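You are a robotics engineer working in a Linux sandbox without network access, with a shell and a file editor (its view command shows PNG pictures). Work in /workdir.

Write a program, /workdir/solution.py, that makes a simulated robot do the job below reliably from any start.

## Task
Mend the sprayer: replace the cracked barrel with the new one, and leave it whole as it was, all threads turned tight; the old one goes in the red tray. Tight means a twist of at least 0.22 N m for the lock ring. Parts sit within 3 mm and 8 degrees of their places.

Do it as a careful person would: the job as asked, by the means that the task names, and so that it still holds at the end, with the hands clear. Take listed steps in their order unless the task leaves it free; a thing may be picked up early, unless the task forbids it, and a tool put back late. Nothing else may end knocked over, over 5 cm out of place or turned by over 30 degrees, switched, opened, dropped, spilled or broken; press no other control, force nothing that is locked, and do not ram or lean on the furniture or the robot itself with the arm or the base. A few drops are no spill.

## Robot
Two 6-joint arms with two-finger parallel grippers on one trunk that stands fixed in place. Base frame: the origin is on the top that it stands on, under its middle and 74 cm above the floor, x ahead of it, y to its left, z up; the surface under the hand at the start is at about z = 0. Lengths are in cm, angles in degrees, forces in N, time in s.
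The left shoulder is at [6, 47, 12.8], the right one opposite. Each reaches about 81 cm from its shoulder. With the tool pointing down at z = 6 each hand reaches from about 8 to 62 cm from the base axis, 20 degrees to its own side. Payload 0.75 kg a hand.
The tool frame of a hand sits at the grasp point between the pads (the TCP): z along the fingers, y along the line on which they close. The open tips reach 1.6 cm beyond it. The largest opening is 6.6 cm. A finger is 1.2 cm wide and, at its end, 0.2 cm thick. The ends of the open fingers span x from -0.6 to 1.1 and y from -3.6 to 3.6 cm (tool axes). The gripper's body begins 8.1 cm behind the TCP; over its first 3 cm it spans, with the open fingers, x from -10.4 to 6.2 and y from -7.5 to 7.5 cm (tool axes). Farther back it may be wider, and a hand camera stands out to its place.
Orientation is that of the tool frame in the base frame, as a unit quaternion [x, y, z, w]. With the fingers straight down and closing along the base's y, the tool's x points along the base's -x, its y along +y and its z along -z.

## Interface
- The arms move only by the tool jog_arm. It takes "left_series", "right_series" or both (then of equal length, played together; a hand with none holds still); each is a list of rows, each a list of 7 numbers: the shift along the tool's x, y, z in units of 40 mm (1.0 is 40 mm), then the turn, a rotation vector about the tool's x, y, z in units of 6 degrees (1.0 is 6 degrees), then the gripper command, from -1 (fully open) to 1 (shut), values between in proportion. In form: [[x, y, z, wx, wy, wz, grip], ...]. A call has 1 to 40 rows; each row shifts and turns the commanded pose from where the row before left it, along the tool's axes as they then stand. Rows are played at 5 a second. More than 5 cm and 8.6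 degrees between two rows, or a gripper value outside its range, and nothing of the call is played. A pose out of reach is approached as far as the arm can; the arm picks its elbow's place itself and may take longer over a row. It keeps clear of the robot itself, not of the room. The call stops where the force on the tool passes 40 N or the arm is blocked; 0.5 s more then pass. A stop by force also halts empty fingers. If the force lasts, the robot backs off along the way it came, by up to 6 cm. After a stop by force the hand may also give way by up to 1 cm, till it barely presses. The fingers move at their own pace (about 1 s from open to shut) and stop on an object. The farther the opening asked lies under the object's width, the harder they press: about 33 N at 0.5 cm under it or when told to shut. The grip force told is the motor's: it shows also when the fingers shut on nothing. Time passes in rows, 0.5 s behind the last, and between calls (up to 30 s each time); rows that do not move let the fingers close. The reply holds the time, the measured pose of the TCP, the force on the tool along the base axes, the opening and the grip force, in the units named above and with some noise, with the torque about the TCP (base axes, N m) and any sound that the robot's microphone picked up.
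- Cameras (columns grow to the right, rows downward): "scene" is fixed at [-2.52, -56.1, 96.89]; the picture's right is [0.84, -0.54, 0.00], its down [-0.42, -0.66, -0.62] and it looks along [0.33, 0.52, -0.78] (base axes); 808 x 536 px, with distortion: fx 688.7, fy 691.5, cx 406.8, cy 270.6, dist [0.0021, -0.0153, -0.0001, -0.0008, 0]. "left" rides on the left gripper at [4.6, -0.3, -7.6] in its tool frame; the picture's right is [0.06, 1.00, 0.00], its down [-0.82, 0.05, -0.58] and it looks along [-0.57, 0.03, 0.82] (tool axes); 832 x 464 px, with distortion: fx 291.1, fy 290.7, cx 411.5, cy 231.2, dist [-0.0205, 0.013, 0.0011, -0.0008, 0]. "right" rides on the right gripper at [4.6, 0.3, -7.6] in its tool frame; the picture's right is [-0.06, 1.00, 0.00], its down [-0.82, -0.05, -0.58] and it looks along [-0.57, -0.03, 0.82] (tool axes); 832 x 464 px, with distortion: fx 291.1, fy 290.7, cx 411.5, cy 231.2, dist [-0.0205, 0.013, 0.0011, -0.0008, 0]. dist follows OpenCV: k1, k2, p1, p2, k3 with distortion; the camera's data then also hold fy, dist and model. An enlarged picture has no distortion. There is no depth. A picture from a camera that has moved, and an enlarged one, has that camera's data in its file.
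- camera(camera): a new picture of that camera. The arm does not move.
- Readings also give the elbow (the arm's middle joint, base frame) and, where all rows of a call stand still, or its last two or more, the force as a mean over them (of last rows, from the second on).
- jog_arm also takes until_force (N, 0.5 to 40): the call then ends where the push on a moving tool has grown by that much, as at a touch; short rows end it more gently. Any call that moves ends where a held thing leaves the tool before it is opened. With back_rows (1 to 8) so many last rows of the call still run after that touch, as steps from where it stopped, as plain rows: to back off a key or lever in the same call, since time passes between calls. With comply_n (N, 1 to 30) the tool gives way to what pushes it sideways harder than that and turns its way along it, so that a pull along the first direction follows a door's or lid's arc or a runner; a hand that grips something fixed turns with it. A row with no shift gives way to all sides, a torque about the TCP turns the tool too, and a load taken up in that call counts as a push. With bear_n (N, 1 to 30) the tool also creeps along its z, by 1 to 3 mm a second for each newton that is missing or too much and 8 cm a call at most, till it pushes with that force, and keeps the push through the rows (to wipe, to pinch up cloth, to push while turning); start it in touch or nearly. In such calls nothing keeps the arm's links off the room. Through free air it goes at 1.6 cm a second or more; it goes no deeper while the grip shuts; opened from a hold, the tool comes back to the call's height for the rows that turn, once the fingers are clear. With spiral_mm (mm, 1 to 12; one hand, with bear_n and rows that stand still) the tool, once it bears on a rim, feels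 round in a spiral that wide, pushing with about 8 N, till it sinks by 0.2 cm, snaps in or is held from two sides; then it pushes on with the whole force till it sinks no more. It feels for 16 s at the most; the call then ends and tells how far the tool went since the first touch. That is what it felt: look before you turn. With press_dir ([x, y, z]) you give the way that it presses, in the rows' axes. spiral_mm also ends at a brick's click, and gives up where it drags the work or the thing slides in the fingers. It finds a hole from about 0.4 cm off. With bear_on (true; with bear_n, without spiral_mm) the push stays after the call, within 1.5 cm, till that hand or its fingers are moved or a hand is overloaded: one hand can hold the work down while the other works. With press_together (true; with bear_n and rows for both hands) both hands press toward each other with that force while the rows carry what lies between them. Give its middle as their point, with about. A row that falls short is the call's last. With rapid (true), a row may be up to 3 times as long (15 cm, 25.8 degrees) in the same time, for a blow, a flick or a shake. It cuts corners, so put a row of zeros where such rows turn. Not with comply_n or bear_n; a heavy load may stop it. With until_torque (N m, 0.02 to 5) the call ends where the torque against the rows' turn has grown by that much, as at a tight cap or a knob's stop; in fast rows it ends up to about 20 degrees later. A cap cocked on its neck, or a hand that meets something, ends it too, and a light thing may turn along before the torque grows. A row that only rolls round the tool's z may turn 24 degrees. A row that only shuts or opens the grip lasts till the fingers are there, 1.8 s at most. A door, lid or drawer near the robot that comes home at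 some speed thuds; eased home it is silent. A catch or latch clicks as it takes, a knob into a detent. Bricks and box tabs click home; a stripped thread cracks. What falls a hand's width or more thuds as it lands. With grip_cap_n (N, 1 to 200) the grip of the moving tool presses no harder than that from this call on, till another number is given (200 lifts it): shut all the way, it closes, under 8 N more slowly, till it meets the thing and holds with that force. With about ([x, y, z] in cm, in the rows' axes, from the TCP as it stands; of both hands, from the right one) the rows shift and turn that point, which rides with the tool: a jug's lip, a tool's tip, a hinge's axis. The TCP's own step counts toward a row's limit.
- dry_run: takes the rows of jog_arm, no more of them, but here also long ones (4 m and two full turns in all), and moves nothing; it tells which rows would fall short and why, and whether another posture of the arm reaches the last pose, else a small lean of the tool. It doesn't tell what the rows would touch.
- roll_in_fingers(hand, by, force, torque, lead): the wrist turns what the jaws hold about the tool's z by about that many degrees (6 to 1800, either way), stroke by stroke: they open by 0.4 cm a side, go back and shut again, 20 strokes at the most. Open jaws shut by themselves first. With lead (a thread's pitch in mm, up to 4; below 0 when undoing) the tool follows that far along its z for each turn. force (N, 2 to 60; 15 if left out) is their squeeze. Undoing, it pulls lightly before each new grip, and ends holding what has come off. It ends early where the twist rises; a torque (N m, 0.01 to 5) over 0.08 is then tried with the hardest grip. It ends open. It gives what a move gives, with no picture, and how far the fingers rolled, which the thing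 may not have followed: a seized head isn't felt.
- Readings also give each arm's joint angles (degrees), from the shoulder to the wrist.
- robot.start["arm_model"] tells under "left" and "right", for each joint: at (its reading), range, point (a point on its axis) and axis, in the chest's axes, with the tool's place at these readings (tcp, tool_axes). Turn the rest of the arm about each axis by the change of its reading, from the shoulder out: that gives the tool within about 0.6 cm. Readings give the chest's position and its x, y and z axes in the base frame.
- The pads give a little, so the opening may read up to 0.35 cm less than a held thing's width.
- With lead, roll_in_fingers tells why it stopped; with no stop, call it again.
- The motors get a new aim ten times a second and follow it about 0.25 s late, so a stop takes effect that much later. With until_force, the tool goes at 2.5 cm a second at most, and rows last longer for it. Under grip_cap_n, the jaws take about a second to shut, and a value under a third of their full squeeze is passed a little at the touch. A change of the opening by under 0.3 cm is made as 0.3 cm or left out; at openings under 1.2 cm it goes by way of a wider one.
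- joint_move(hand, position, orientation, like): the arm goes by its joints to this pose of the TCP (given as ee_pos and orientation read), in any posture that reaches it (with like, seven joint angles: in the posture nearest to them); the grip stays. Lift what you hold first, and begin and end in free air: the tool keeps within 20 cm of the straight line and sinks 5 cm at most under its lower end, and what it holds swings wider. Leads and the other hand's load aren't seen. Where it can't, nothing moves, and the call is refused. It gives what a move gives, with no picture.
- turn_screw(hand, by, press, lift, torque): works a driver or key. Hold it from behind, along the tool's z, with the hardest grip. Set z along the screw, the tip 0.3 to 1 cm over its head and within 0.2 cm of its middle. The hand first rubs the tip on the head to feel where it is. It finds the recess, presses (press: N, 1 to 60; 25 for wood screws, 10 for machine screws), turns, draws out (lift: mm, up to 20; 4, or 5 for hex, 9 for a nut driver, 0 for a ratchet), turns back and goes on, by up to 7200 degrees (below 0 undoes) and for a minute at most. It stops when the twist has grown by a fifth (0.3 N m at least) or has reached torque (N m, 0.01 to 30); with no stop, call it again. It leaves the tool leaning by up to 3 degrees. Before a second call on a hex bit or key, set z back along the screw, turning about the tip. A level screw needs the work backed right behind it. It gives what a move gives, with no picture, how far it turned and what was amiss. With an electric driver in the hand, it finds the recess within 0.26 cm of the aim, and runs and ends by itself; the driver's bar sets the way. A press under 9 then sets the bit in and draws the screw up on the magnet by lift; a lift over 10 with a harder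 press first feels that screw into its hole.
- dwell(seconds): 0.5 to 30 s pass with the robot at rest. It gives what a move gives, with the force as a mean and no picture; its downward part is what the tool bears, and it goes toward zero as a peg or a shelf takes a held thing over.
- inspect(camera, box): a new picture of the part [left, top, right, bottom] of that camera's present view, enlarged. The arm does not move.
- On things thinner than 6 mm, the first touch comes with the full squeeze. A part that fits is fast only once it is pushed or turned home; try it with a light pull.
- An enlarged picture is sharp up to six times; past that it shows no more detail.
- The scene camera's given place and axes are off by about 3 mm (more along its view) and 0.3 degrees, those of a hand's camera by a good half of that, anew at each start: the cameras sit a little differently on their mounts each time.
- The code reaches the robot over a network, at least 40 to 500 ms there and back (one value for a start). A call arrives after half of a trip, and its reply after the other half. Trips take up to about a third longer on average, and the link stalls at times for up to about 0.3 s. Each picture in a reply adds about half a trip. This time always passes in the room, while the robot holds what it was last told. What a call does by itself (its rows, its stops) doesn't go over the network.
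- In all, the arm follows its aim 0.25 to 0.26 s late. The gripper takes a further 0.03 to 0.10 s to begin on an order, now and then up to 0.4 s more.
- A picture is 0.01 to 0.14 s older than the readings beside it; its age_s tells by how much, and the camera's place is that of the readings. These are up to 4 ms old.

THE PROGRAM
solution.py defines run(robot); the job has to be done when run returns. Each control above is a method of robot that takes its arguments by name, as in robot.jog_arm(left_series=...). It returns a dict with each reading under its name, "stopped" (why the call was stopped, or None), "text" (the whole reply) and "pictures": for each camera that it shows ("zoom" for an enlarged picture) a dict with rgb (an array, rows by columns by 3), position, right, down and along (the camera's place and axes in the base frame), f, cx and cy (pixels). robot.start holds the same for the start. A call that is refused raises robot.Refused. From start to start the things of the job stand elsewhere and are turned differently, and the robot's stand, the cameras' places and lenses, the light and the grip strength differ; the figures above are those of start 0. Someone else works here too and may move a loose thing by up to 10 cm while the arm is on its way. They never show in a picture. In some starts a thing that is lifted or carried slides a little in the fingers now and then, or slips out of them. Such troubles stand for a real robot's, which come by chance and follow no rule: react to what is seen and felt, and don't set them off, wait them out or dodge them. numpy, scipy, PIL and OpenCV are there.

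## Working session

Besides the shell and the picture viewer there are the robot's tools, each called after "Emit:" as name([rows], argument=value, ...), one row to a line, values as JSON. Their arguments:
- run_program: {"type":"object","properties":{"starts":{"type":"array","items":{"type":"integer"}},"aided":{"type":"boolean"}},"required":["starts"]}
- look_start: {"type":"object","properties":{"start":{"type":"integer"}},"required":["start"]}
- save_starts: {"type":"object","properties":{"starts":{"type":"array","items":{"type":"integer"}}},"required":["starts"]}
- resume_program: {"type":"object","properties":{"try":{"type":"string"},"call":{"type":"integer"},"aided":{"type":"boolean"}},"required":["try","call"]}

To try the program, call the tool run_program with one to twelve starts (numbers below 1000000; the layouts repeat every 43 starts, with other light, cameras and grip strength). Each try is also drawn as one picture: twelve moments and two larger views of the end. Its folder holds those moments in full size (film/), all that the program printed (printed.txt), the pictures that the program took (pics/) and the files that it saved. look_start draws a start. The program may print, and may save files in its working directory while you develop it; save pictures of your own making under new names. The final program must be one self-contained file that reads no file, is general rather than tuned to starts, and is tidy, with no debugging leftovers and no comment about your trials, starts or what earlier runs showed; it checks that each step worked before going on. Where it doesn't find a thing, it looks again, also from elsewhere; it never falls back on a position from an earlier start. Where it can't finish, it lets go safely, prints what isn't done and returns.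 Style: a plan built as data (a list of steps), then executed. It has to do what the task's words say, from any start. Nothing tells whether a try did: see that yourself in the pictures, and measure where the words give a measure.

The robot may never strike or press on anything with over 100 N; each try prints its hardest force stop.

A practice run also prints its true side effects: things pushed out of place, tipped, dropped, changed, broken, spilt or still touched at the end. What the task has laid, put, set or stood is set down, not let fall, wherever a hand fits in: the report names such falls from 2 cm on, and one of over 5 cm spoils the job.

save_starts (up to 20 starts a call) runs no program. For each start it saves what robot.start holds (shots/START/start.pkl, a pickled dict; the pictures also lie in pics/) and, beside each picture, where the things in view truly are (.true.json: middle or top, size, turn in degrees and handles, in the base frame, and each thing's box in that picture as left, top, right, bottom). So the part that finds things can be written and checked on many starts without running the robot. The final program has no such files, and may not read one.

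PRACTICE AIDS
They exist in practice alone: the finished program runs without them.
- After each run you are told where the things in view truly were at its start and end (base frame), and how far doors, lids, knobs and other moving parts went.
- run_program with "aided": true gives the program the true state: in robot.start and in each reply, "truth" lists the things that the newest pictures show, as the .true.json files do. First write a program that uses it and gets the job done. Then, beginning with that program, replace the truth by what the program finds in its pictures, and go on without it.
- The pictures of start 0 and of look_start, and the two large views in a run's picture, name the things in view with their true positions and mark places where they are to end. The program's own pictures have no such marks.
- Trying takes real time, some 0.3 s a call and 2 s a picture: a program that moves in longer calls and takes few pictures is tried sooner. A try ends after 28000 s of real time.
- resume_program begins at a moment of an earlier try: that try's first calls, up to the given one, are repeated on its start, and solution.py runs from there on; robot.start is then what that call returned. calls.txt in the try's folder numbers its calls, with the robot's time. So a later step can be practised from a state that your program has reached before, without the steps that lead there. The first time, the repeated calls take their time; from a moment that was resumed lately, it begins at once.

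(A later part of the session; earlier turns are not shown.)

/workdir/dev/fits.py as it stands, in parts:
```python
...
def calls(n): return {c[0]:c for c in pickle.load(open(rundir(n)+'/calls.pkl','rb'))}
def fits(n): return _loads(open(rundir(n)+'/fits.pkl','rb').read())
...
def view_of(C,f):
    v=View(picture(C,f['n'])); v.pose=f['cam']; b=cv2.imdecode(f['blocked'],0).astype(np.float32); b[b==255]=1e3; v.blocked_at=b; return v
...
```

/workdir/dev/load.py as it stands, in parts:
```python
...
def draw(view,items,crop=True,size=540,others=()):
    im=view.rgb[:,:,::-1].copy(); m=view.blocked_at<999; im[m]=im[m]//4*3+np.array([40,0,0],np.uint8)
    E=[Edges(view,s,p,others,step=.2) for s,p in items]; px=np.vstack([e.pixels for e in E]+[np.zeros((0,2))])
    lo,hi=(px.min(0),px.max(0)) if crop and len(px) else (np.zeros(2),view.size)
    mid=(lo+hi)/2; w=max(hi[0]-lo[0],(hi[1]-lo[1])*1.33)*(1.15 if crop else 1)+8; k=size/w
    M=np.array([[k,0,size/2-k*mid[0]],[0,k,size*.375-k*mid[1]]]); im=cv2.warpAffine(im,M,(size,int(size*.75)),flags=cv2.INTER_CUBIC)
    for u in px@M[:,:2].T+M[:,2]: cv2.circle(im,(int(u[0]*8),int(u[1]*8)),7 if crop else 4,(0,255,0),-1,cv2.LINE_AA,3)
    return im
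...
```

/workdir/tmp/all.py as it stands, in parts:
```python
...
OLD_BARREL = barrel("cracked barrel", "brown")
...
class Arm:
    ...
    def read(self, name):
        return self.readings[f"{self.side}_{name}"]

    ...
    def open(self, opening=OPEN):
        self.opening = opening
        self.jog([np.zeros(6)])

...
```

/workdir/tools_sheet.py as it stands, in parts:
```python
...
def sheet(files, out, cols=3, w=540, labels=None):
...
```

```bash
cd /workdir; awk '/STEP 7/,/STEP 8/' runs/044_start222/trace.txt | cut -c1-200 | grep -v "hunt" | sed -n '14,260p'
```

```text
152  356.5     bear L [4.00 3.82] 4.42 [20.04  9.51 27.  ] w2.76 F[-3.9  9.5 -7.5] tw0.00 q6 4.7
153  358.4     bear L [4.00 1.20] 1.33 [20.14  9.54 28.33] w2.76 F[-4.4 10.2 -8. ] tw-0.02 q6 4.7
154  359.6   put_in_tray L
156  363.8        NOTE jog_arm ['heard: thud']
156  363.8     open L [] None [26.83 15.17 28.73] w6.56 F[ 1.1 -1.7  1.2] tw-0.01 q6 3.0
157  365.7     shut L [200] None [26.83 15.16 28.73] w0.00 F[-1.8  2.1 -1.5] tw-0.01 q6 3.0
157  365.7     TROUBLE dropped
157  365.7  PRINT put the cracked barrel in the red tray: dropped
157  365.7  recover
158  367.3   open L [] None [26.83 15.16 28.73] w6.60 F[ 0.8 -0.6  0.9] tw-0.02 q6 3.0
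158  367.3  === STEP 7 put the cracked barrel in the red tray real 509 s
158  367.3  discard cracked barrel
158  367.3   look_for cracked barrel
158  367.3    hold_sprayer
159  368.8    travel L <[20.11  9.41 28.65] y106 t179.7> off [-0.19  0.35  0.39] 0.6 q [-69.   9.  67.  -0. 104.   4.]
160  368.8    locate sprayer m0.93 q0.93 s0.90 [19.95  9.4   7.87] y-88.8 t0.2 TRUE [19.4, 9.2, 7.9] y-88 t0
160  368.8    spot cracked barrel None q0.33 h7.41 t3; q0.38 h8.17 t5; q0.41 h8.48 t4; q0.30 h9.36 t1; q0.34 h10.07 t1; q0.28 h11.22 t2; q0.26 h11.82 t3; q0.27 h12.71 t4; q0.26 h13.53 t2; q0.33 h14.68
160  368.8    find cracked barrel
161  371.7     travel L <[20.17 25.29 21.  ] y123 t180.0> off [ 0.12 -0.47  0.01] 0.4 q [-57. -18. 112.   0.  86.  -0.]
162  371.7     locate cracked barrel m0.00 q0.00 s0.00 [0.  0.  5.3] y0.0 t0.0 TRUE [27.9, 21.4, 2.7] y-93 t75
163  377.3     travel L <[14.81 16.67 21.  ] y173 t180.0> off [-0.05  0.63 -0.11] 0.4 q [-74.  -9. 104.   0.  85. -67.]
164  377.3     locate cracked barrel m0.00 q0.00 s0.00 [0.  0.  5.3] y0.0 t0.0 TRUE [27.9, 21.4, 2.7] y-93 t75
165  383.4     travel L <[30.21 26.72 21.  ] y73 t180.0> off [-0.13 -0.11  0.01] 0.8 q [-40.  -8. 103.  -1.  86.  66.]
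166  383.4     locate cracked barrel m0.73 q0.81 s0.89 [28.33 21.18  1.59] y68.1 t78.6 TRUE [27.9, 21.4, 2.7] y-93 t75
167  390.0     travel L <[29. 47. 33.] y180 t180.0> off [ 0.22 -0.12 -0.56] 1.1 q [  0. -21.  92.  -1. 109.   0.]
168  390.0     locate cracked barrel m0.64 q0.83 s0.46 [28.93 20.41  1.68] y43.3 t87.8 TRUE [27.9, 21.4, 2.7] y-93 t75
169  396.6     travel L <[21.09 29.49 21.  ] y131 t180.0> off [ 0.28 -0.04  0.29] 1.1 q [-50. -24. 117.   1.  87.  -1.]
170  396.6     locate cracked barrel m0.52 q0.58 s0.94 [29.17 20.93  1.12] y54.1 t92.6 TRUE [27.9, 21.4, 2.7] y-93 t75
171  402.2     travel L <[16.93 20.25 21.  ] y-179 t180.0> off [-0.11  0.45 -0.21] 0.6 q [-68. -14. 109.   0.  85. -68.]
172  402.2     locate cracked barrel m0.45 q0.66 s0.77 [28.27 21.49  3.08] y54.2 t92.6 TRUE [27.9, 21.4, 2.7] y-93 t75
173  409.1     travel L <[30.85 32.25 21.  ] y81 t180.0> off [-0.16 -0.16 -0.11] 0.6 q [-31. -13. 108.  -0.  85.  68.]
174  409.1     locate cracked barrel m0.19 q0.22 s0.66 [31.04 24.69  1.13] y-129.7 t87.8 TRUE [27.9, 21.4, 2.7] y-93 t75
175  413.5     travel L <[22.91 10.87 21.  ] y115 t180.0> off [ 0.09  0.13 -0.05] 0.3 q [-65.   8.  84.   0.  88.   0.]
176  413.5     locate cracked barrel m0.25 q0.28 s0.71 [29.57 21.06  1.49] y44.5 t90.7 TRUE [27.9, 21.4, 2.7] y-93 t75
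177  418.3     travel L <[20.71  0.87 21.  ] y108 t180.0> off [ 0.09 -0.06  0.01] 0.5 q [-72.  27.  56.   0.  98.  -0.]
178  418.3     locate cracked barrel m0.00 q0.00 s0.00 [0.  0.  5.3] y0.0 t0.0 TRUE [27.9, 21.4, 2.7] y-93 t75
179  422.9     travel L <[19.71 32.67 21.  ] y134 t180.0> off [ 0.14 -0.28  0.14] 0.6 q [-46. -30. 121.  -0.  89.   0.]
180  422.9     locate cracked barrel m0.52 q0.60 s0.92 [29.43 20.57  0.9 ] y51.6 t91.5 TRUE [27.9, 21.4, 2.7] y-93 t75
181  429.8     travel L <[10.24  3.91 21.  ] y96 t180.0> off [ 0.05  0.18 -0.16] 0.5 q [-84.  14.  75.   0.  91.  -0.]
182  429.8     locate cracked barrel m0.00 q0.00 s0.00 [0.  0.  5.3] y0.0 t0.0 TRUE [27.9, 21.4, 2.7] y-93 t75
183  433.5     travel L <[ 9.57 29.75 21.  ] y102 t180.0> off [ 0.11 -0.3   0.06] 0.4 q [-78. -34. 124.   0.  90.   0.]
184  433.5     locate cracked barrel m0.11 q0.24 s0.13 [30.35 20.38  1.71] y-137.3 t87.9 TRUE [27.9, 21.4, 2.7] y-93 t75
185  438.3     travel L <[34.02  4.98 21.  ] y124 t180.0> off [-0.04  0.3  -0.31] 0.7 q [-56.  32.  47.  -0. 101.   0.]
186  438.3     locate cracked barrel m0.00 q0.00 s0.00 [0.  0.  5.3] y0.0 t0.0 TRUE [27.9, 21.4, 2.7] y-93 t75
187  441.8     travel L <[34.7  23.59 21.  ] y141 t180.0> off [ 0.31 -0.09 -0.4 ] 0.5 q [-39.   3.  91.  -0.  87.   0.]
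188  441.8     locate cracked barrel m0.10 q0.12 s1.00 [28.32 19.92  0.91] y-135.7 t87.8 TRUE [27.9, 21.4, 2.7] y-93 t75
189  446.9     travel L <[16.11 45.62 21.  ] y172 t180.0> off [-0.12 -0.1   0.05] 1.7 q [ -7. -52. 132.  -1.  98.   1.]
190  446.9     locate cracked barrel m0.39 q0.74 s0.16 [27.82 16.85  1.55] y-105.6 t88.1 TRUE [27.9, 21.4, 2.7] y-93 t75
191  453.7     travel L <[12.88 56.34 21.  ] y-126 t180.0> off [-0.29 -0.09 -0.51] 1.3 q [ 54. -47. 132.   0.  97.   1.]
192  453.7     locate cracked barrel m0.00 q0.00 s0.00 [0.  0.  5.3] y0.0 t0.0 TRUE [27.9, 21.4, 2.7] y-93 t75
193  460.5     travel L <[16.04  1.03 26.  ] y175 t180.0> off [ 0.32  0.17 -1.08] 2.2 q [-78.  27.  48.   1. 107. -72.]
194  460.5     locate cracked barrel m0.10 q0.20 s0.16 [28.42 20.94  1.69] y-124.5 t87.7 TRUE [27.9, 21.4, 2.7] y-93 t75
195  466.9     travel L <[13.13  6.34 21.  ] y118 t180.0> off [ 0.05 -0.25 -0.61] 0.9 q [-80.  11.  80.   0.  90. -18.]
196  466.9     locate cracked barrel m0.44 q0.59 s0.47 [28.94 21.59  2.09] y-127.4 t88.8 TRUE [27.9, 21.4, 2.7] y-93 t75
197  473.9     travel L <[16.34 21.15 21.  ] y-166 t180.0> off [-0.02  0.13  0.2 ] 0.9 q [-68. -16. 110.  -0.  85. -81.]
198  473.9     locate cracked barrel m0.48 q0.64 s0.77 [28.42 21.49  2.84] y52.2 t91.6 TRUE [27.9, 21.4, 2.7] y-93 t75
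199  479.7     travel L <[ 4.19 -4.89 21.  ] y131 t180.0> off [0.07 0.07 0.25] 0.5 q [-92.  38.  36.   0. 106. -43.]
200  479.7     locate cracked barrel m0.00 q0.00 s0.00 [0.  0.  5.3] y0.0 t0.0 TRUE [27.9, 21.4, 2.7] y-93 t75
201  483.4     travel L <[ 0.61 21.77 21.  ] y162 t180.0> off [ 0.03 -0.26 -0.09] 0.3 q [-102.  -18.  113.    0.   86.  -84.]
202  483.4     locate cracked barrel m0.55 q0.68 s1.00 [28.17 21.31  2.82] y-124.6 t86.8 TRUE [27.9, 21.4, 2.7] y-93 t75
203  491.6     travel L <[31.57  3.02 21.  ] y134 t180.0> off [ 0.02  0.17 -0.18] 0.5 q [-60.  33.  45.  -0. 102. -13.]
204  491.6     locate cracked barrel m0.00 q0.00 s0.00 [0.  0.  5.3] y0.0 t0.0 TRUE [27.9, 21.4, 2.7] y-93 t75
205  497.4     travel L <[32.78 11.74 21.  ] y-159 t180.0> off [ 0.08 -0.35 -0.7 ] 1.0 q [-53.  18.  71.  -1.  92. -73.]
206  497.4     locate cracked barrel m0.20 q0.23 s0.94 [30.07 21.17  1.63] y42.7 t90.2 TRUE [27.9, 21.4, 2.7] y-93 t75
207  503.0     travel L <[20.65 34.51 21.  ] y-128 t180.0> off [-0.1   0.04  0.5 ] 1.1 q [-40. -33. 122.  -0.  89. -93.]
208  503.0     locate cracked barrel m0.45 q0.63 s0.50 [28.55 21.35  2.63] y55.8 t95.3 TRUE [27.9, 21.4, 2.7] y-93 t75
209  508.7     travel L <[24.81 55.   21.  ] y-66 t180.0> off [-0.49 -0.02 -0.5 ] 0.9 q [ 24. -30. 122.  -0.  88. -90.]
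210  508.7     locate cracked barrel m0.00 q0.00 s0.00 [0.  0.  5.3] y0.0 t0.0 TRUE [27.9, 21.4, 2.7] y-93 t75
211  515.6     travel L <[20.17 25.29 21.  ] y123 t180.0> off [ 0.09  0.47 -0.31] 1.4 q [-57. -19. 113.   1.  86.  -1.]
212  515.6     locate cracked barrel m0.63 q0.70 s0.90 [28.94 21.32  1.77] y55.0 t92.8 TRUE [27.9, 21.4, 2.7] y-93 t75
212  515.6   keep_in_tray cracked barrel
212  515.6     find red tray
213  521.9      travel L <[23.18 38.28 21.  ] y153 t180.0> off [ 0.4  -0.29  0.21] 0.9 q [-27. -31. 122.  -0.  89.   0.]
214  521.9      locate red tray m0.94 q0.94 s0.96 [34.05 33.01  0.75] y124.9 t3.5 TRUE [33.4, 33.1, 1.2] y-55 t0
214  521.9     find cracked barrel
215  524.2      travel L <[20.94 30.27 21.  ] y132 t180.0> off [-0.34  0.39 -0.25] 0.5 q [-48. -26. 119.  -0.  87.   0.]
216  524.2      locate cracked barrel m0.64 q0.65 s0.94 [29.27 20.81  1.08] y-122.1 t90.7 TRUE [27.9, 21.4, 2.7] y-93 t75
216  524.2    in tray False [-7.28 10.89  1.53]
216  524.2    take_for cracked barrel <bound method Job.place_in_tray of <<run_path>.Job object at 0x7f7390f59e80>>
216  524.2     pick_up L cracked barrel <[26.41 16.34  1.15] y-123 t90.7> <[-0.74 -0.    5.54] y0 t125.0>
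217  531.6      travel L <[31.6  24.46  7.51] y57 t144.3> off [ 0.03 -0.25  0.26] 0.1 q [-22.   8. 118. -38.  67. 120.]
218  531.6      locate cracked barrel m0.25 q0.33 s0.44 [28.81 25.55  1.21] y52.6 t88.5 TRUE [27.9, 21.4, 2.7] y-93 t75
218  531.6      TROUBLE the cracked barrel isn't where it was
218  531.6  PRINT put the cracked barrel in the red tray: the cracked barrel isn't where it was
218  531.6  recover
219  535.4   open L [] None [31.74 24.15  7.78] w6.60 F[-1.9  0.8 -0.5] tw-0.05 q6 120.7
220  537.4  === STEP 7 put the cracked barrel in the red tray real 725 s
220  537.4  discard cracked barrel
220  537.4   look_for cracked barrel
220  537.4    find cracked barrel
221  541.0     travel L <[21.3  29.78 21.  ] y132 t180.0> off [ 0.15 -0.15  0.35] 1.5 q [-49. -25. 117.   1.  86.  -1.]
222  541.0     locate cracked barrel m0.00 q0.00 s0.00 [0.  0.  5.3] y0.0 t0.0 TRUE [27.9, 21.4, 2.7] y-93 t75
223  545.8     travel L <[17.27 20.47 21.  ] y-178 t180.0> off [-0.23  0.47 -0.16] 0.8 q [-67. -14. 109.   0.  86. -69.]
224  545.8     locate cracked barrel m0.00 q0.00 s0.00 [0.  0.  5.3] y0.0 t0.0 TRUE [27.9, 21.4, 2.7] y-93 t75
225  552.4     travel L <[31.02 32.68 21.  ] y82 t180.0> off [-0.15 -0.17 -0.12] 0.7 q [-30. -13. 108.  -1.  86.  68.]
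226  552.4     locate cracked barrel m0.00 q0.00 s0.00 [0.  0.  5.3] y0.0 t0.0 TRUE [27.9, 21.4, 2.7] y-93 t75
227  559.3     travel L <[29. 47. 33.] y180 t180.0> off [ 0.11  0.05 -0.45] 1.0 q [  1. -21.  92.  -1. 109.   1.]
228  559.3     locate cracked barrel m0.66 q0.79 s0.49 [28.88 20.44  1.72] y-138.2 t87.7 TRUE [27.9, 21.4, 2.7] y-93 t75
229  563.8     travel L <[21.05 29.53 21.  ] y131 t180.0> off [ 0.31 -0.    0.23] 1.2 q [-50. -24. 117.   1.  87.  -0.]
230  563.8     locate cracked barrel m0.58 q0.59 s0.95 [29.23 20.87  1.06] y53.5 t93.0 TRUE [27.9, 21.4, 2.7] y-93 t75
231  569.5     travel L <[16.89 20.29 21.  ] y-179 t180.0> off [-0.01  0.32 -0.17] 0.7 q [-68. -13. 108.   0.  86. -69.]
232  569.5     locate cracked barrel m0.49 q0.70 s0.78 [28.1  21.52  3.32] y53.6 t95.3 TRUE [27.9, 21.4, 2.7] y-93 t75
233  578.2     travel L <[30.81 32.29 21.  ] y81 t180.0> off [-0.05 -0.31 -0.15] 0.7 q [-31. -13. 108.  -1.  85.  69.]
234  578.2     locate cracked barrel m0.17 q0.19 s0.76 [31.24 24.4   1.1 ] y-138.2 t87.6 TRUE [27.9, 21.4, 2.7] y-93 t75
235  583.5     travel L <[22.91 10.87 21.  ] y115 t180.0> off [ 0.07  0.27 -0.07] 0.5 q [-65.   7.  84.   1.  88.   0.]
236  583.5     locate cracked barrel m0.22 q0.23 s0.78 [29.96 20.97  1.54] y-135.1 t89.1 TRUE [27.9, 21.4, 2.7] y-93 t75
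237  588.8     travel L <[20.71  0.87 21.  ] y108 t180.0> off [ 0.07 -0.04  0.07] 0.6 q [-72.  27.  55.   0.  99.  -0.]
238  588.8     locate cracked barrel m0.00 q0.00 s0.00 [0.  0.  5.3] y0.0 t0.0 TRUE [27.9, 21.4, 2.7] y-93 t75
239  594.2     travel L <[19.71 32.67 21.  ] y134 t180.0> off [ 0.02 -0.36 -0.26] 1.0 q [-46. -30. 122.  -1.  88.   0.]
240  594.2     locate cracked barrel m0.57 q0.59 s0.94 [29.47 20.59  0.88] y51.4 t92.5 TRUE [27.9, 21.4, 2.7] y-93 t75
241  601.4     travel L <[10.24  3.91 21.  ] y96 t180.0> off [ 0.15  0.35 -0.31] 0.8 q [-84.  14.  75.   0.  91.  -0.]
242  601.4     locate cracked barrel m0.00 q0.00 s0.00 [0.  0.  5.3] y0.0 t0.0 TRUE [27.9, 21.4, 2.7] y-93 t75
243  605.2     travel L <[ 9.57 29.75 21.  ] y102 t180.0> off [ 0.09 -0.45  0.07] 0.7 q [-79. -35. 124.   0.  90.   0.]
244  605.2     locate cracked barrel m0.36 q0.56 s0.25 [28.88 21.21  1.88] y47.7 t91.2 TRUE [27.9, 21.4, 2.7] y-93 t75
245  610.5     travel L <[34.02  4.98 21.  ] y124 t180.0> off [ 0.03  0.31 -0.27] 0.8 q [-56.  32.  47.  -0. 102.   0.]
246  610.5     locate cracked barrel m0.00 q0.00 s0.00 [0.  0.  5.3] y0.0 t0.0 TRUE [27.9, 21.4, 2.7] y-93 t75
247  614.9     travel L <[34.7  23.59 21.  ] y141 t180.0> off [ 0.22 -0.15 -0.47] 0.5 q [-39.   3.  91.  -0.  87.   0.]
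248  614.9     locate cracked barrel m0.13 q0.14 s0.98 [31.33 23.14  1.61] y-139.1 t87.8 TRUE [27.9, 21.4, 2.7] y-93 t75
249  620.6     travel L <[16.11 45.62 21.  ] y172 t180.0> off [-0.24 -0.01  0.04] 1.8 q [ -6. -52. 132.  -1.  98.   1.]
250  620.6     locate cracked barrel m0.00 q0.00 s0.00 [0.  0.  5.3] y0.0 t0.0 TRUE [27.9, 21.4, 2.7] y-93 t75
251  626.5     travel L <[12.88 56.34 21.  ] y-126 t180.0> off [-0.33 -0.2  -0.52] 1.1 q [ 54. -48. 132.   0.  97.   1.]
252  626.5     locate cracked barrel m0.00 q0.00 s0.00 [0.  0.  5.3] y0.0 t0.0 TRUE [27.9, 21.4, 2.7] y-93 t75
253  633.8     travel L <[16.04  1.03 26.  ] y175 t180.0> off [ 0.35  0.36 -0.93] 1.6 q [-78.  26.  49.   1. 107. -72.]
254  633.8     locate cracked barrel m0.13 q0.24 s0.17 [28.05 20.37  1.7 ] y-122.1 t87.3 TRUE [27.9, 21.4, 2.7] y-93 t75
255  639.7     travel L <[13.13  6.34 21.  ] y118 t180.0> off [ 0.11 -0.4  -0.5 ] 1.1 q [-80.  12.  79.   0.  90. -18.]
256  639.7     locate cracked barrel m0.22 q0.26 s0.62 [30.1  21.47  0.27] y-131.3 t86.9 TRUE [27.9, 21.4, 2.7] y-93 t75
257  645.6     travel L <[16.34 21.15 21.  ] y-166 t180.0> off [-0.02  0.09  0.17] 0.9 q [-68. -16. 110.  -0.  85. -81.]
258  645.6     locate cracked barrel m0.54 q0.61 s0.78 [28.69 21.53  2.57] y-96.2 t89.6 TRUE [27.9, 21.4, 2.7] y-93 t75
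259  651.6     travel L <[ 4.19 -4.89 21.  ] y131 t180.0> off [0.06 0.16 0.06] 0.6 q [-92.  37.  37.  -0. 106. -43.]
260  651.6     locate cracked barrel m0.00 q0.00 s0.00 [0.  0.  5.3] y0.0 t0.0 TRUE [27.9, 21.4, 2.7] y-93 t75
261  655.8     travel L <[ 0.61 21.77 21.  ] y162 t180.0> off [ 0.29 -0.07 -0.01] 0.6 q [-102.  -19.  113.    0.   86.  -83.]
262  655.8     locate cracked barrel m0.59 q0.68 s1.00 [28.09 21.33  2.87] y-124.9 t87.4 TRUE [27.9, 21.4, 2.7] y-93 t75
263  662.4     travel L <[31.57  3.02 21.  ] y134 t180.0> off [-0.04  0.1  -0.26] 0.9 q [-60.  34.  44.  -0. 103. -14.]
264  662.4     locate cracked barrel m0.00 q0.00 s0.00 [0.  0.  5.3] y0.0 t0.0 TRUE [27.9, 21.4, 2.7] y-93 t75
265  667.8     travel L <[32.78 11.74 21.  ] y-159 t180.0> off [ 0.19 -0.27 -0.75] 0.9 q [-53.  18.  71.  -0.  92. -73.]
266  667.8     locate cracked barrel m0.19 q0.21 s1.00 [29.73 21.    1.87] y-138.7 t88.5 TRUE [27.9, 21.4, 2.7] y-93 t75
267  672.3     travel L <[20.65 34.51 21.  ] y-128 t180.0> off [-0.18  0.14  0.36] 1.1 q [-40. -33. 123.  -0.  89. -92.]
268  672.3     locate cracked barrel m0.50 q0.65 s0.50 [28.52 21.35  2.63] y55.4 t95.0 TRUE [27.9, 21.4, 2.7] y-93 t75
269  677.4     travel L <[24.81 55.   21.  ] y-66 t180.0> off [-0.48 -0.12 -0.3 ] 0.8 q [ 24. -30. 122.  -0.  89. -90.]
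270  677.4     locate cracked barrel m0.00 q0.00 s0.00 [0.  0.  5.3] y0.0 t0.0 TRUE [27.9, 21.4, 2.7] y-93 t75
271  684.5     travel L <[21.3  29.78 21.  ] y132 t180.0> off [ 0.29  0.54 -0.29] 1.2 q [-48. -24. 118.   1.  87.   0.]
272  684.5     locate cracked barrel m0.56 q0.58 s0.94 [29.27 20.8   0.97] y53.3 t92.8 TRUE [27.9, 21.4, 2.7] y-93 t75
272  684.5   keep_in_tray cracked barrel
272  684.5     find red tray
273  690.0      travel L <[23.31 38.36 21.  ] y153 t180.0> off [ 0.36 -0.29  0.3 ] 0.7 q [-27. -31. 122.  -0.  89.   0.]
274  690.0      locate red tray m0.92 q0.92 s0.99 [34.05 32.99  0.78] y124.9 t3.1 TRUE [33.4, 33.1, 1.2] y-55 t0
274  690.0     find cracked barrel
275  692.4      travel L <[21.3  29.77 21.  ] y132 t180.0> off [-0.36  0.44 -0.27] 0.7 q [-48. -25. 118.   0.  87.  -0.]
276  692.4      locate cracked barrel m0.64 q0.65 s0.95 [29.23 20.84  1.12] y-122.9 t91.9 TRUE [27.9, 21.4, 2.7] y-93 t75
276  692.4    in tray False [-7.22 10.9   1.54]
276  692.4    take_for cracked barrel <bound method Job.place_in_tray of <<run_path>.Job object at 0x7f7390f59e80>>
276  692.4     pick_up L cracked barrel <[26.35 16.39  1.29] y-123 t91.9> <[-0.66  0.    5.97] y180 t115.0>
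277  700.5      travel L <[31.32 24.08  8.  ] y-123 t153.1> off [-0.08 -0.36  0.26] 0.8 q [-27.   5. 117. -30.  64. -69.]
278  700.5      locate cracked barrel m0.56 q0.57 s0.93 [28.28 21.83  1.6 ] y-113.2 t90.6 TRUE [27.9, 21.4, 2.7] y-93 t75
280  706.8      settle L 1 calls off [0.06 0.06 0.03] 0.2
281  706.8      locate cracked barrel m0.53 q0.55 s0.96 [28.45 21.95  1.87] y-140.6 t90.5 TRUE [27.9, 21.4, 2.7] y-93 t75
283  711.9      settle L 1 calls off [ 0.05 -0.01 -0.02] 0.2
284  713.4      shut L [200] None [28.57 22.61  2.38] w3.08 F[-0.4  0.8  4.3] tw-0.06 q6 -77.0
284  713.4      TROUBLE the fingers didn't close on the cracked barrel
284  713.4  PRINT put the cracked barrel in the red tray: the fingers didn't close on the cracked barrel
284  713.4  recover
285  714.8   open L [] None [28.56 22.61  2.37] w6.56 F[-1.3  0.6  3.4] tw-0.05 q6 -77.0
286  717.0  === STEP 7 put the cracked barrel in the red tray real 930 s
286  717.0  discard cracked barrel
286  717.0   look_for cracked barrel
286  717.0   keep_in_tray cracked barrel
286  717.0     find red tray
287  721.1      travel L <[23.32 38.35 21.  ] y153 t180.0> off [-0.06  0.01 -0.07] 0.3 q [-26. -32. 123.  -0.  89.   0.]
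288  721.1      locate red tray m0.97 q0.97 s0.86 [34.08 32.97  0.72] y125.3 t3.2 TRUE [33.4, 33.1, 1.2] y-55 t0
288  721.1     find cracked barrel
289  723.5      travel L <[20.44 30.89 21.  ] y132 t180.0> off [0.   0.25 0.23] 0.7 q [-48. -28. 119.   0.  88.  -0.]
290  723.5      locate cracked barrel m0.60 q0.61 s0.90 [28.87 21.22  1.62] y-163.4 t90.3 TRUE [27.7, 21.4, 2.7] y-91 t76
290  723.5    in tray False [-6.58 11.05  2.1 ]
290  723.5    take_for cracked barrel <bound method Job.place_in_tray of <<run_path>.Job object at 0x7f7390f59e80>>
290  723.5     pick_up L cracked barrel <[26.27 16.59  1.65] y-119 t90.3> <[-0.74 -0.    5.54] y0 t125.0>
291  730.2      travel L <[30.96 24.96  8.07] y61 t144.7> off [ 0.36 -0.41  0.6 ] 0.9 q [-22.   5. 120. -39.  66. 118.]
292  730.2      locate cracked barrel m0.28 q0.38 s0.45 [29.76 27.27  2.05] y-120.2 t90.1 TRUE [27.7, 21.4, 2.7] y-91 t76
292  730.2      TROUBLE the cracked barrel isn't where it was
292  730.2  PRINT put the cracked barrel in the red tray: the cracked barrel isn't where it was
292  730.2  recover
293  733.0   open L [] None [31.36 24.54  8.56] w6.56 F[ 3.4 -0.2  3.4] tw-0.06 q6 118.1
294  735.0  === STEP 7 put the cracked barrel in the red tray real 948 s
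294  735.0  discard cracked barrel
294  735.0   look_for cracked barrel
294  735.0    find cracked barrel
295  738.5     travel L <[20.9  30.19 21.  ] y132 t180.0> off [ 0.25 -0.15  0.44] 1.4 q [-49. -26. 118.   1.  87.  -0.]
296  738.5     locate cracked barrel m0.00 q0.00 s0.00 [0.  0.  5.3] y0.0 t0.0 TRUE [27.7, 21.4, 2.7] y-91 t76
297  744.0     travel L <[16.87 20.89 21.  ] y-178 t180.0> off [-0.12  0.51 -0.19] 0.4 q [-67. -15. 110.   0.  86. -69.]
298  744.0     locate cracked barrel m0.00 q0.00 s0.00 [0.  0.  5.3] y0.0 t0.0 TRUE [27.7, 21.4, 2.7] y-91 t76
299  750.6     travel L <[30.63 33.09 21.  ] y82 t180.0> off [-0.27 -0.25 -0.11] 0.6 q [-30. -14. 109.  -0.  86.  68.]
300  750.6     locate cracked barrel m0.00 q0.00 s0.00 [0.  0.  5.3] y0.0 t0.0 TRUE [27.7, 21.4, 2.7] y-91 t76
301  757.5     travel L <[29. 47. 33.] y180 t180.0> off [ 0.26 -0.01 -0.56] 1.1 q [  0. -21.  92.  -1. 109.   1.]
302  757.5     locate cracked barrel m0.67 q0.69 s0.58 [29.43 21.25  1.7 ] y75.7 t89.9 TRUE [27.7, 21.4, 2.7] y-91 t76
303  763.1     travel L <[21.35 30.13 21.  ] y132 t180.0> off [ 0.24 -0.13  0.35] 1.0 q [-48. -24. 117.   1.  87.  -1.]
304  763.1     locate cracked barrel m0.61 q0.61 s0.91 [28.69 21.37  1.76] y64.8 t89.1 TRUE [27.7, 21.4, 2.7] y-91 t76
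305  769.8     travel L <[17.44 20.77 21.  ] y-178 t180.0> off [-0.15  0.48 -0.3 ] 0.8 q [-67. -14. 109.   0.  86. -68.]
306  769.8     locate cracked barrel m0.64 q0.71 s0.85 [28.34 21.4   2.48] y66.5 t83.9 TRUE [27.7, 21.4, 2.7] y-91 t76
307  777.7     travel L <[31.04 33.15 21.  ] y82 t180.0> off [-0.21 -0.3  -0.2 ] 0.9 q [-29. -13. 108.  -1.  85.  68.]
308  777.7     locate cracked barrel m0.63 q0.64 s0.87 [28.18 22.03  1.91] y71.4 t88.8 TRUE [27.7, 21.4, 2.7] y-91 t76
309  783.1     travel L <[22.91 10.87 21.  ] y115 t180.0> off [0.07 0.3  0.13] 0.7 q [-65.   7.  84.   1.  88.   0.]
310  783.1     locate cracked barrel m0.65 q0.76 s0.54 [28.42 21.6   2.45] y67.9 t87.3 TRUE [27.7, 21.4, 2.7] y-91 t76
311  788.2     travel L <[20.71  0.87 21.  ] y108 t180.0> off [ 0.17 -0.08  0.  ] 0.5 q [-72.  27.  55.   0.  98.  -0.]
312  788.2     locate cracked barrel m0.00 q0.00 s0.00 [0.  0.  5.3] y0.0 t0.0 TRUE [27.7, 21.4, 2.7] y-91 t76
313  793.0     travel L <[19.71 32.67 21.  ] y134 t180.0> off [ 0.04 -0.2   0.07] 0.8 q [-46. -31. 122.  -1.  88.   1.]
314  793.0     locate cracked barrel m0.67 q0.70 s0.86 [29.07 20.38  0.83] y65.5 t82.7 TRUE [27.7, 21.4, 2.7] y-91 t76
315  797.5     travel L <[10.24  3.91 21.  ] y96 t180.0> off [ 0.14  0.28 -0.37] 0.6 q [-84.  14.  76.   0.  91.  -0.]
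316  797.5     locate cracked barrel m0.00 q0.00 s0.00 [0.  0.  5.3] y0.0 t0.0 TRUE [27.7, 21.4, 2.7] y-91 t76
317  801.2     travel L <[ 9.57 29.75 21.  ] y102 t180.0> off [ 0.05 -0.26  0.24] 0.6 q [-79. -35. 124.   0.  90.   0.]
318  801.2     locate cracked barrel m0.51 q0.73 s0.31 [28.9  21.11  1.94] y63.0 t89.9 TRUE [27.7, 21.4, 2.7] y-91 t76
319  807.2     travel L <[34.02  4.98 21.  ] y124 t180.0> off [ 0.08  0.24 -0.39] 0.6 q [-56.  32.  47.  -0. 101.   0.]
320  807.2     locate cracked barrel m0.00 q0.00 s0.00 [0.  0.  5.3] y0.0 t0.0 TRUE [27.7, 21.4, 2.7] y-91 t76
321  811.7     travel L <[34.7  23.59 21.  ] y141 t180.0> off [ 0.14 -0.23 -0.32] 0.5 q [-39.   3.  91.  -0.  87.   0.]
322  811.7     locate cracked barrel m0.58 q0.59 s0.82 [28.31 21.81  1.83] y70.1 t89.2 TRUE [27.7, 21.4, 2.7] y-91 t76
323  818.6     travel L <[16.11 45.62 21.  ] y172 t180.0> off [-0.11 -0.04  0.19] 1.4 q [ -7. -52. 132.  -1.  99.   1.]
324  818.6     locate cracked barrel m0.00 q0.00 s0.00 [0.  0.  5.3] y0.0 t0.0 TRUE [27.7, 21.4, 2.7] y-91 t76
325  823.4     travel L <[12.88 56.34 21.  ] y-126 t180.0> off [-0.31 -0.2  -0.53] 1.1 q [ 54. -48. 132.   0.  97.   0.]
326  823.4     locate cracked barrel m0.00 q0.00 s0.00 [0.  0.  5.3] y0.0 t0.0 TRUE [27.7, 21.4, 2.7] y-91 t76
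327  829.8     travel L <[16.04  1.03 26.  ] y175 t180.0> off [ 0.3   0.25 -0.77] 1.6 q [-78.  26.  49.   1. 107. -73.]
328  829.8     locate cracked barrel m0.48 q0.73 s0.27 [29.01 22.92  1.49] y68.7 t89.5 TRUE [27.7, 21.4, 2.7] y-91 t76
329  836.7     travel L <[13.13  6.34 21.  ] y118 t180.0> off [-0.07 -0.34 -0.53] 0.7 q [-80.  12.  79.  -0.  90. -18.]
330  836.7     locate cracked barrel m0.53 q0.67 s0.42 [29.12 22.33  1.95] y65.3 t86.8 TRUE [27.7, 21.4, 2.7] y-91 t76
331  843.1     travel L <[16.34 21.15 21.  ] y-166 t180.0> off [-0.04  0.15  0.28] 0.8 q [-68. -16. 110.  -0.  86. -81.]
332  843.1     locate cracked barrel m0.61 q0.66 s0.78 [28.5  21.41  2.38] y66.8 t83.3 TRUE [27.7, 21.4, 2.7] y-91 t76
333  849.7     travel L <[ 4.19 -4.89 21.  ] y131 t180.0> off [ 0.07  0.17 -0.07] 0.5 q [-92.  37.  38.   0. 105. -43.]
334  849.7     locate cracked barrel m0.00 q0.00 s0.00 [0.  0.  5.3] y0.0 t0.0 TRUE [27.7, 21.4, 2.7] y-91 t76
335  854.3     travel L <[ 0.61 21.77 21.  ] y162 t180.0> off [ 0.1  -0.2   0.03] 0.4 q [-102.  -19.  113.    0.   86.  -84.]
336  854.3     locate cracked barrel m0.69 q0.75 s1.00 [28.13 21.14  2.52] y66.3 t80.7 TRUE [27.7, 21.4, 2.7] y-91 t76
337  859.1     travel L <[31.57  3.02 21.  ] y134 t180.0> off [-0.12  0.2  -0.24] 0.9 q [-60.  33.  45.  -1. 102. -14.]
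338  859.1     locate cracked barrel m0.00 q0.00 s0.00 [0.  0.  5.3] y0.0 t0.0 TRUE [27.7, 21.4, 2.7] y-91 t76
339  864.1     travel L <[32.78 11.74 21.  ] y-159 t180.0> off [ 0.23 -0.35 -0.66] 0.9 q [-53.  18.  71.  -0.  92. -73.]
340  864.1     locate cracked barrel m0.52 q0.70 s1.00 [28.34 21.59  3.01] y73.2 t88.8 TRUE [27.7, 21.4, 2.7] y-91 t76
341  869.5     travel L <[20.65 34.51 21.  ] y-128 t180.0> off [-0.19  0.14  0.4 ] 1.1 q [-40. -33. 123.  -0.  89. -92.]
342  869.5     locate cracked barrel m0.47 q0.59 s0.53 [28.25 21.34  2.67] y-118.6 t94.4 TRUE [27.7, 21.4, 2.7] y-91 t76
343  875.2     travel L <[24.81 55.   21.  ] y-66 t180.0> off [-0.55 -0.15 -0.38] 0.8 q [ 24. -30. 122.  -0.  88. -90.]
344  875.2     locate cracked barrel m0.00 q0.00 s0.00 [0.  0.  5.3] y0.0 t0.0 TRUE [27.7, 21.4, 2.7] y-91 t76
345  881.5     travel L <[20.9  30.19 21.  ] y132 t180.0> off [ 0.27  0.58 -0.27] 1.2 q [-48. -25. 119.   1.  87.   0.]
346  881.5     locate cracked barrel m0.58 q0.58 s0.89 [28.76 21.34  1.74] y63.8 t89.4 TRUE [27.7, 21.4, 2.7] y-91 t76
346  881.5   keep_in_tray cracked barrel
346  881.5     find red tray
347  886.2      travel L <[23.35 38.33 21.  ] y153 t180.0> off [ 0.3  -0.49  0.23] 0.7 q [-27. -31. 122.  -0.  89.  -0.]
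348  886.2      locate red tray m0.96 q0.96 s0.92 [34.04 32.99  0.79] y124.9 t3.1 TRUE [33.4, 33.1, 1.2] y-55 t0
348  886.2     find cracked barrel
349  888.6      travel L <[20.8  30.31 21.  ] y132 t180.0> off [-0.36  0.48 -0.32] 0.7 q [-48. -26. 120.  -0.  87.  -0.]
350  888.6      locate cracked barrel m0.60 q0.61 s0.87 [29.06 20.81  1.06] y-120.3 t90.4 TRUE [27.7, 21.4, 2.7] y-91 t76
350  888.6    in tray False [-7.14 11.04  1.47]
350  888.6    take_for cracked barrel <bound method Job.place_in_tray of <<run_path>.Job object at 0x7f7390f59e80>>
350  888.6     pick_up L cracked barrel <[26.4  16.23  1.1 ] y-120 t90.4> <[-0.66  0.    5.97] y180 t115.0>
```

```bash
cd /workdir; cat dev/fits.py | head -50; cat dev/st.py; ls runs/044_start222/pics | head -100 | tail -30
```

```text
"""fits.py RUN [call numbers...] [-full] -> tmp/a.png overlays of the fits"""
from load import *
RESUME=None;UPTO=None
exec(open('/workdir/dev/tail.py').read()); fit_outline=_fo; Bench.hunt=_hunt
def rundir(n):
    n=str(n).split('.'); return glob.glob('/workdir/runs/%03d_start%s'%(int(n[0]),n[1] if n[1:] else '*'))[0]
def calls(n): return {c[0]:c for c in pickle.load(open(rundir(n)+'/calls.pkl','rb'))}
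def fits(n): return _loads(open(rundir(n)+'/fits.pkl','rb').read())
def picture(C,k):
    p=dict(list(C[k][3]['pictures'].values())[0]); p['rgb']=cv2.imdecode(p['rgb'],1); return p
def view_of(C,f):
    v=View(picture(C,f['n'])); v.pose=f['cam']; b=cv2.imdecode(f['blocked'],0).astype(np.float32); b[b==255]=1e3; v.blocked_at=b; return v
if __name__=='__main__':
    n=sys.argv[1]; ks=[int(a) for a in sys.argv[2:] if a[0]!='-']; C=calls(n); ims=[];labels=[]
    full='-full' in sys.argv; W=660 if full or '-big' in sys.argv else 400
    for f in fits(n):
        if ks and f['n'] not in ks: continue
        ims.append(draw(view_of(C,f),[(f['shape'],f['fit'].pose)],crop=not full,size=W,others=f['others'])); labels.append('%d q%.2f s%.2f'%(f['n'],f['fit'].quality,f['fit'].share))
    sheet(ims,'/workdir/tmp/a.png',min(len(ims),3 if W>400 else 5),W,labels); print(len(ims))
import os,sys
os.environ['OMP_NUM_THREADS']='1'; os.environ['OPENBLAS_NUM_THREADS']='1'
exec(open("load.py").read()); RESUME=UPTO=None
_t=open('tail.py').read(); exec(_t[:_t.index('class _Rec')]); exec('class _Rec: pass'); exec(_t[_t.index('class _P('):_t.index('def run(')])
exec(_t[_t.index("def _f("):_t.index("def _trace(")])
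def state(d,step):
    job=_loads(pickle.load(open(d+'/points.pkl','rb'))[step][1])
    for a in job.arms: a.__dict__.setdefault('misses',[])
    b=job.bench
    if np.ndim(b.back)==0:
        b.back=np.full(151,35.); b.redraw()
        for t,p in list(b.places.items()): b.note(t,p)
        if job.first_place: b.back=np.maximum(b.back,job.first_place.p[0]+7.8)
    b.redraw(); return job
def things(d):
    T=[]
    for n,name,kw,r in pickle.load(open(d+'/calls.pkl','rb'))[:14]:
        if not isinstance(r,str): T+=r.get('truth') or []
    return T
def chart_image(b):
    col=np.array([(60,60,60),(170,170,170),(0,0,200),(255,255,255)],np.uint8)
    im=np.ascontiguousarray(cv2.resize(col[b.ground][::-1,::-1],None,fx=3,fy=3,interpolation=cv2.INTER_NEAREST)); return im
def px(p): return (int((75-p[1])*3+1),int((75-p[0])*3+1))
157_left.json
157_left.png
162_left.json
162_left.png
170_left.json
170_left.png
172_left.json
172_left.png
174_left.json
174_left.png
190_left.json
190_left.png
192_left.json
192_left.png
194_left.json
194_left.png
196_left.json
196_left.png
199_scene.json
199_scene.png
201_left.json
201_left.png
203_left.json
203_left.png
205_left.json
205_left.png
208_left.json
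208_left.png
210_left.json
210_left.png
```

```bash
cd /workdir/dev; python3 - <<'EOF'
exec(open('fits.py').read().split("if __name__")[0])
C=calls('44'); F=fits('44'); ims=[];labels=[]
for n in (162,166,170,174,212,278):
    fs=[f for f in F if f['n']==n and len(f['shape'])==len(OLD_BARREL.shape)]
    f=max(fs,key=lambda f:f['fit'].merit)
    ims.append(draw(view_of(C,f),[(f['shape'],f['fit'].pose)],crop=False,size=660,others=f['others'])); labels.append('%d q%.2f'%(n,f['fit'].quality))
sheet(ims,'/workdir/tmp/a.png',3,660,labels)
EOF
```

```text
(no output)
```

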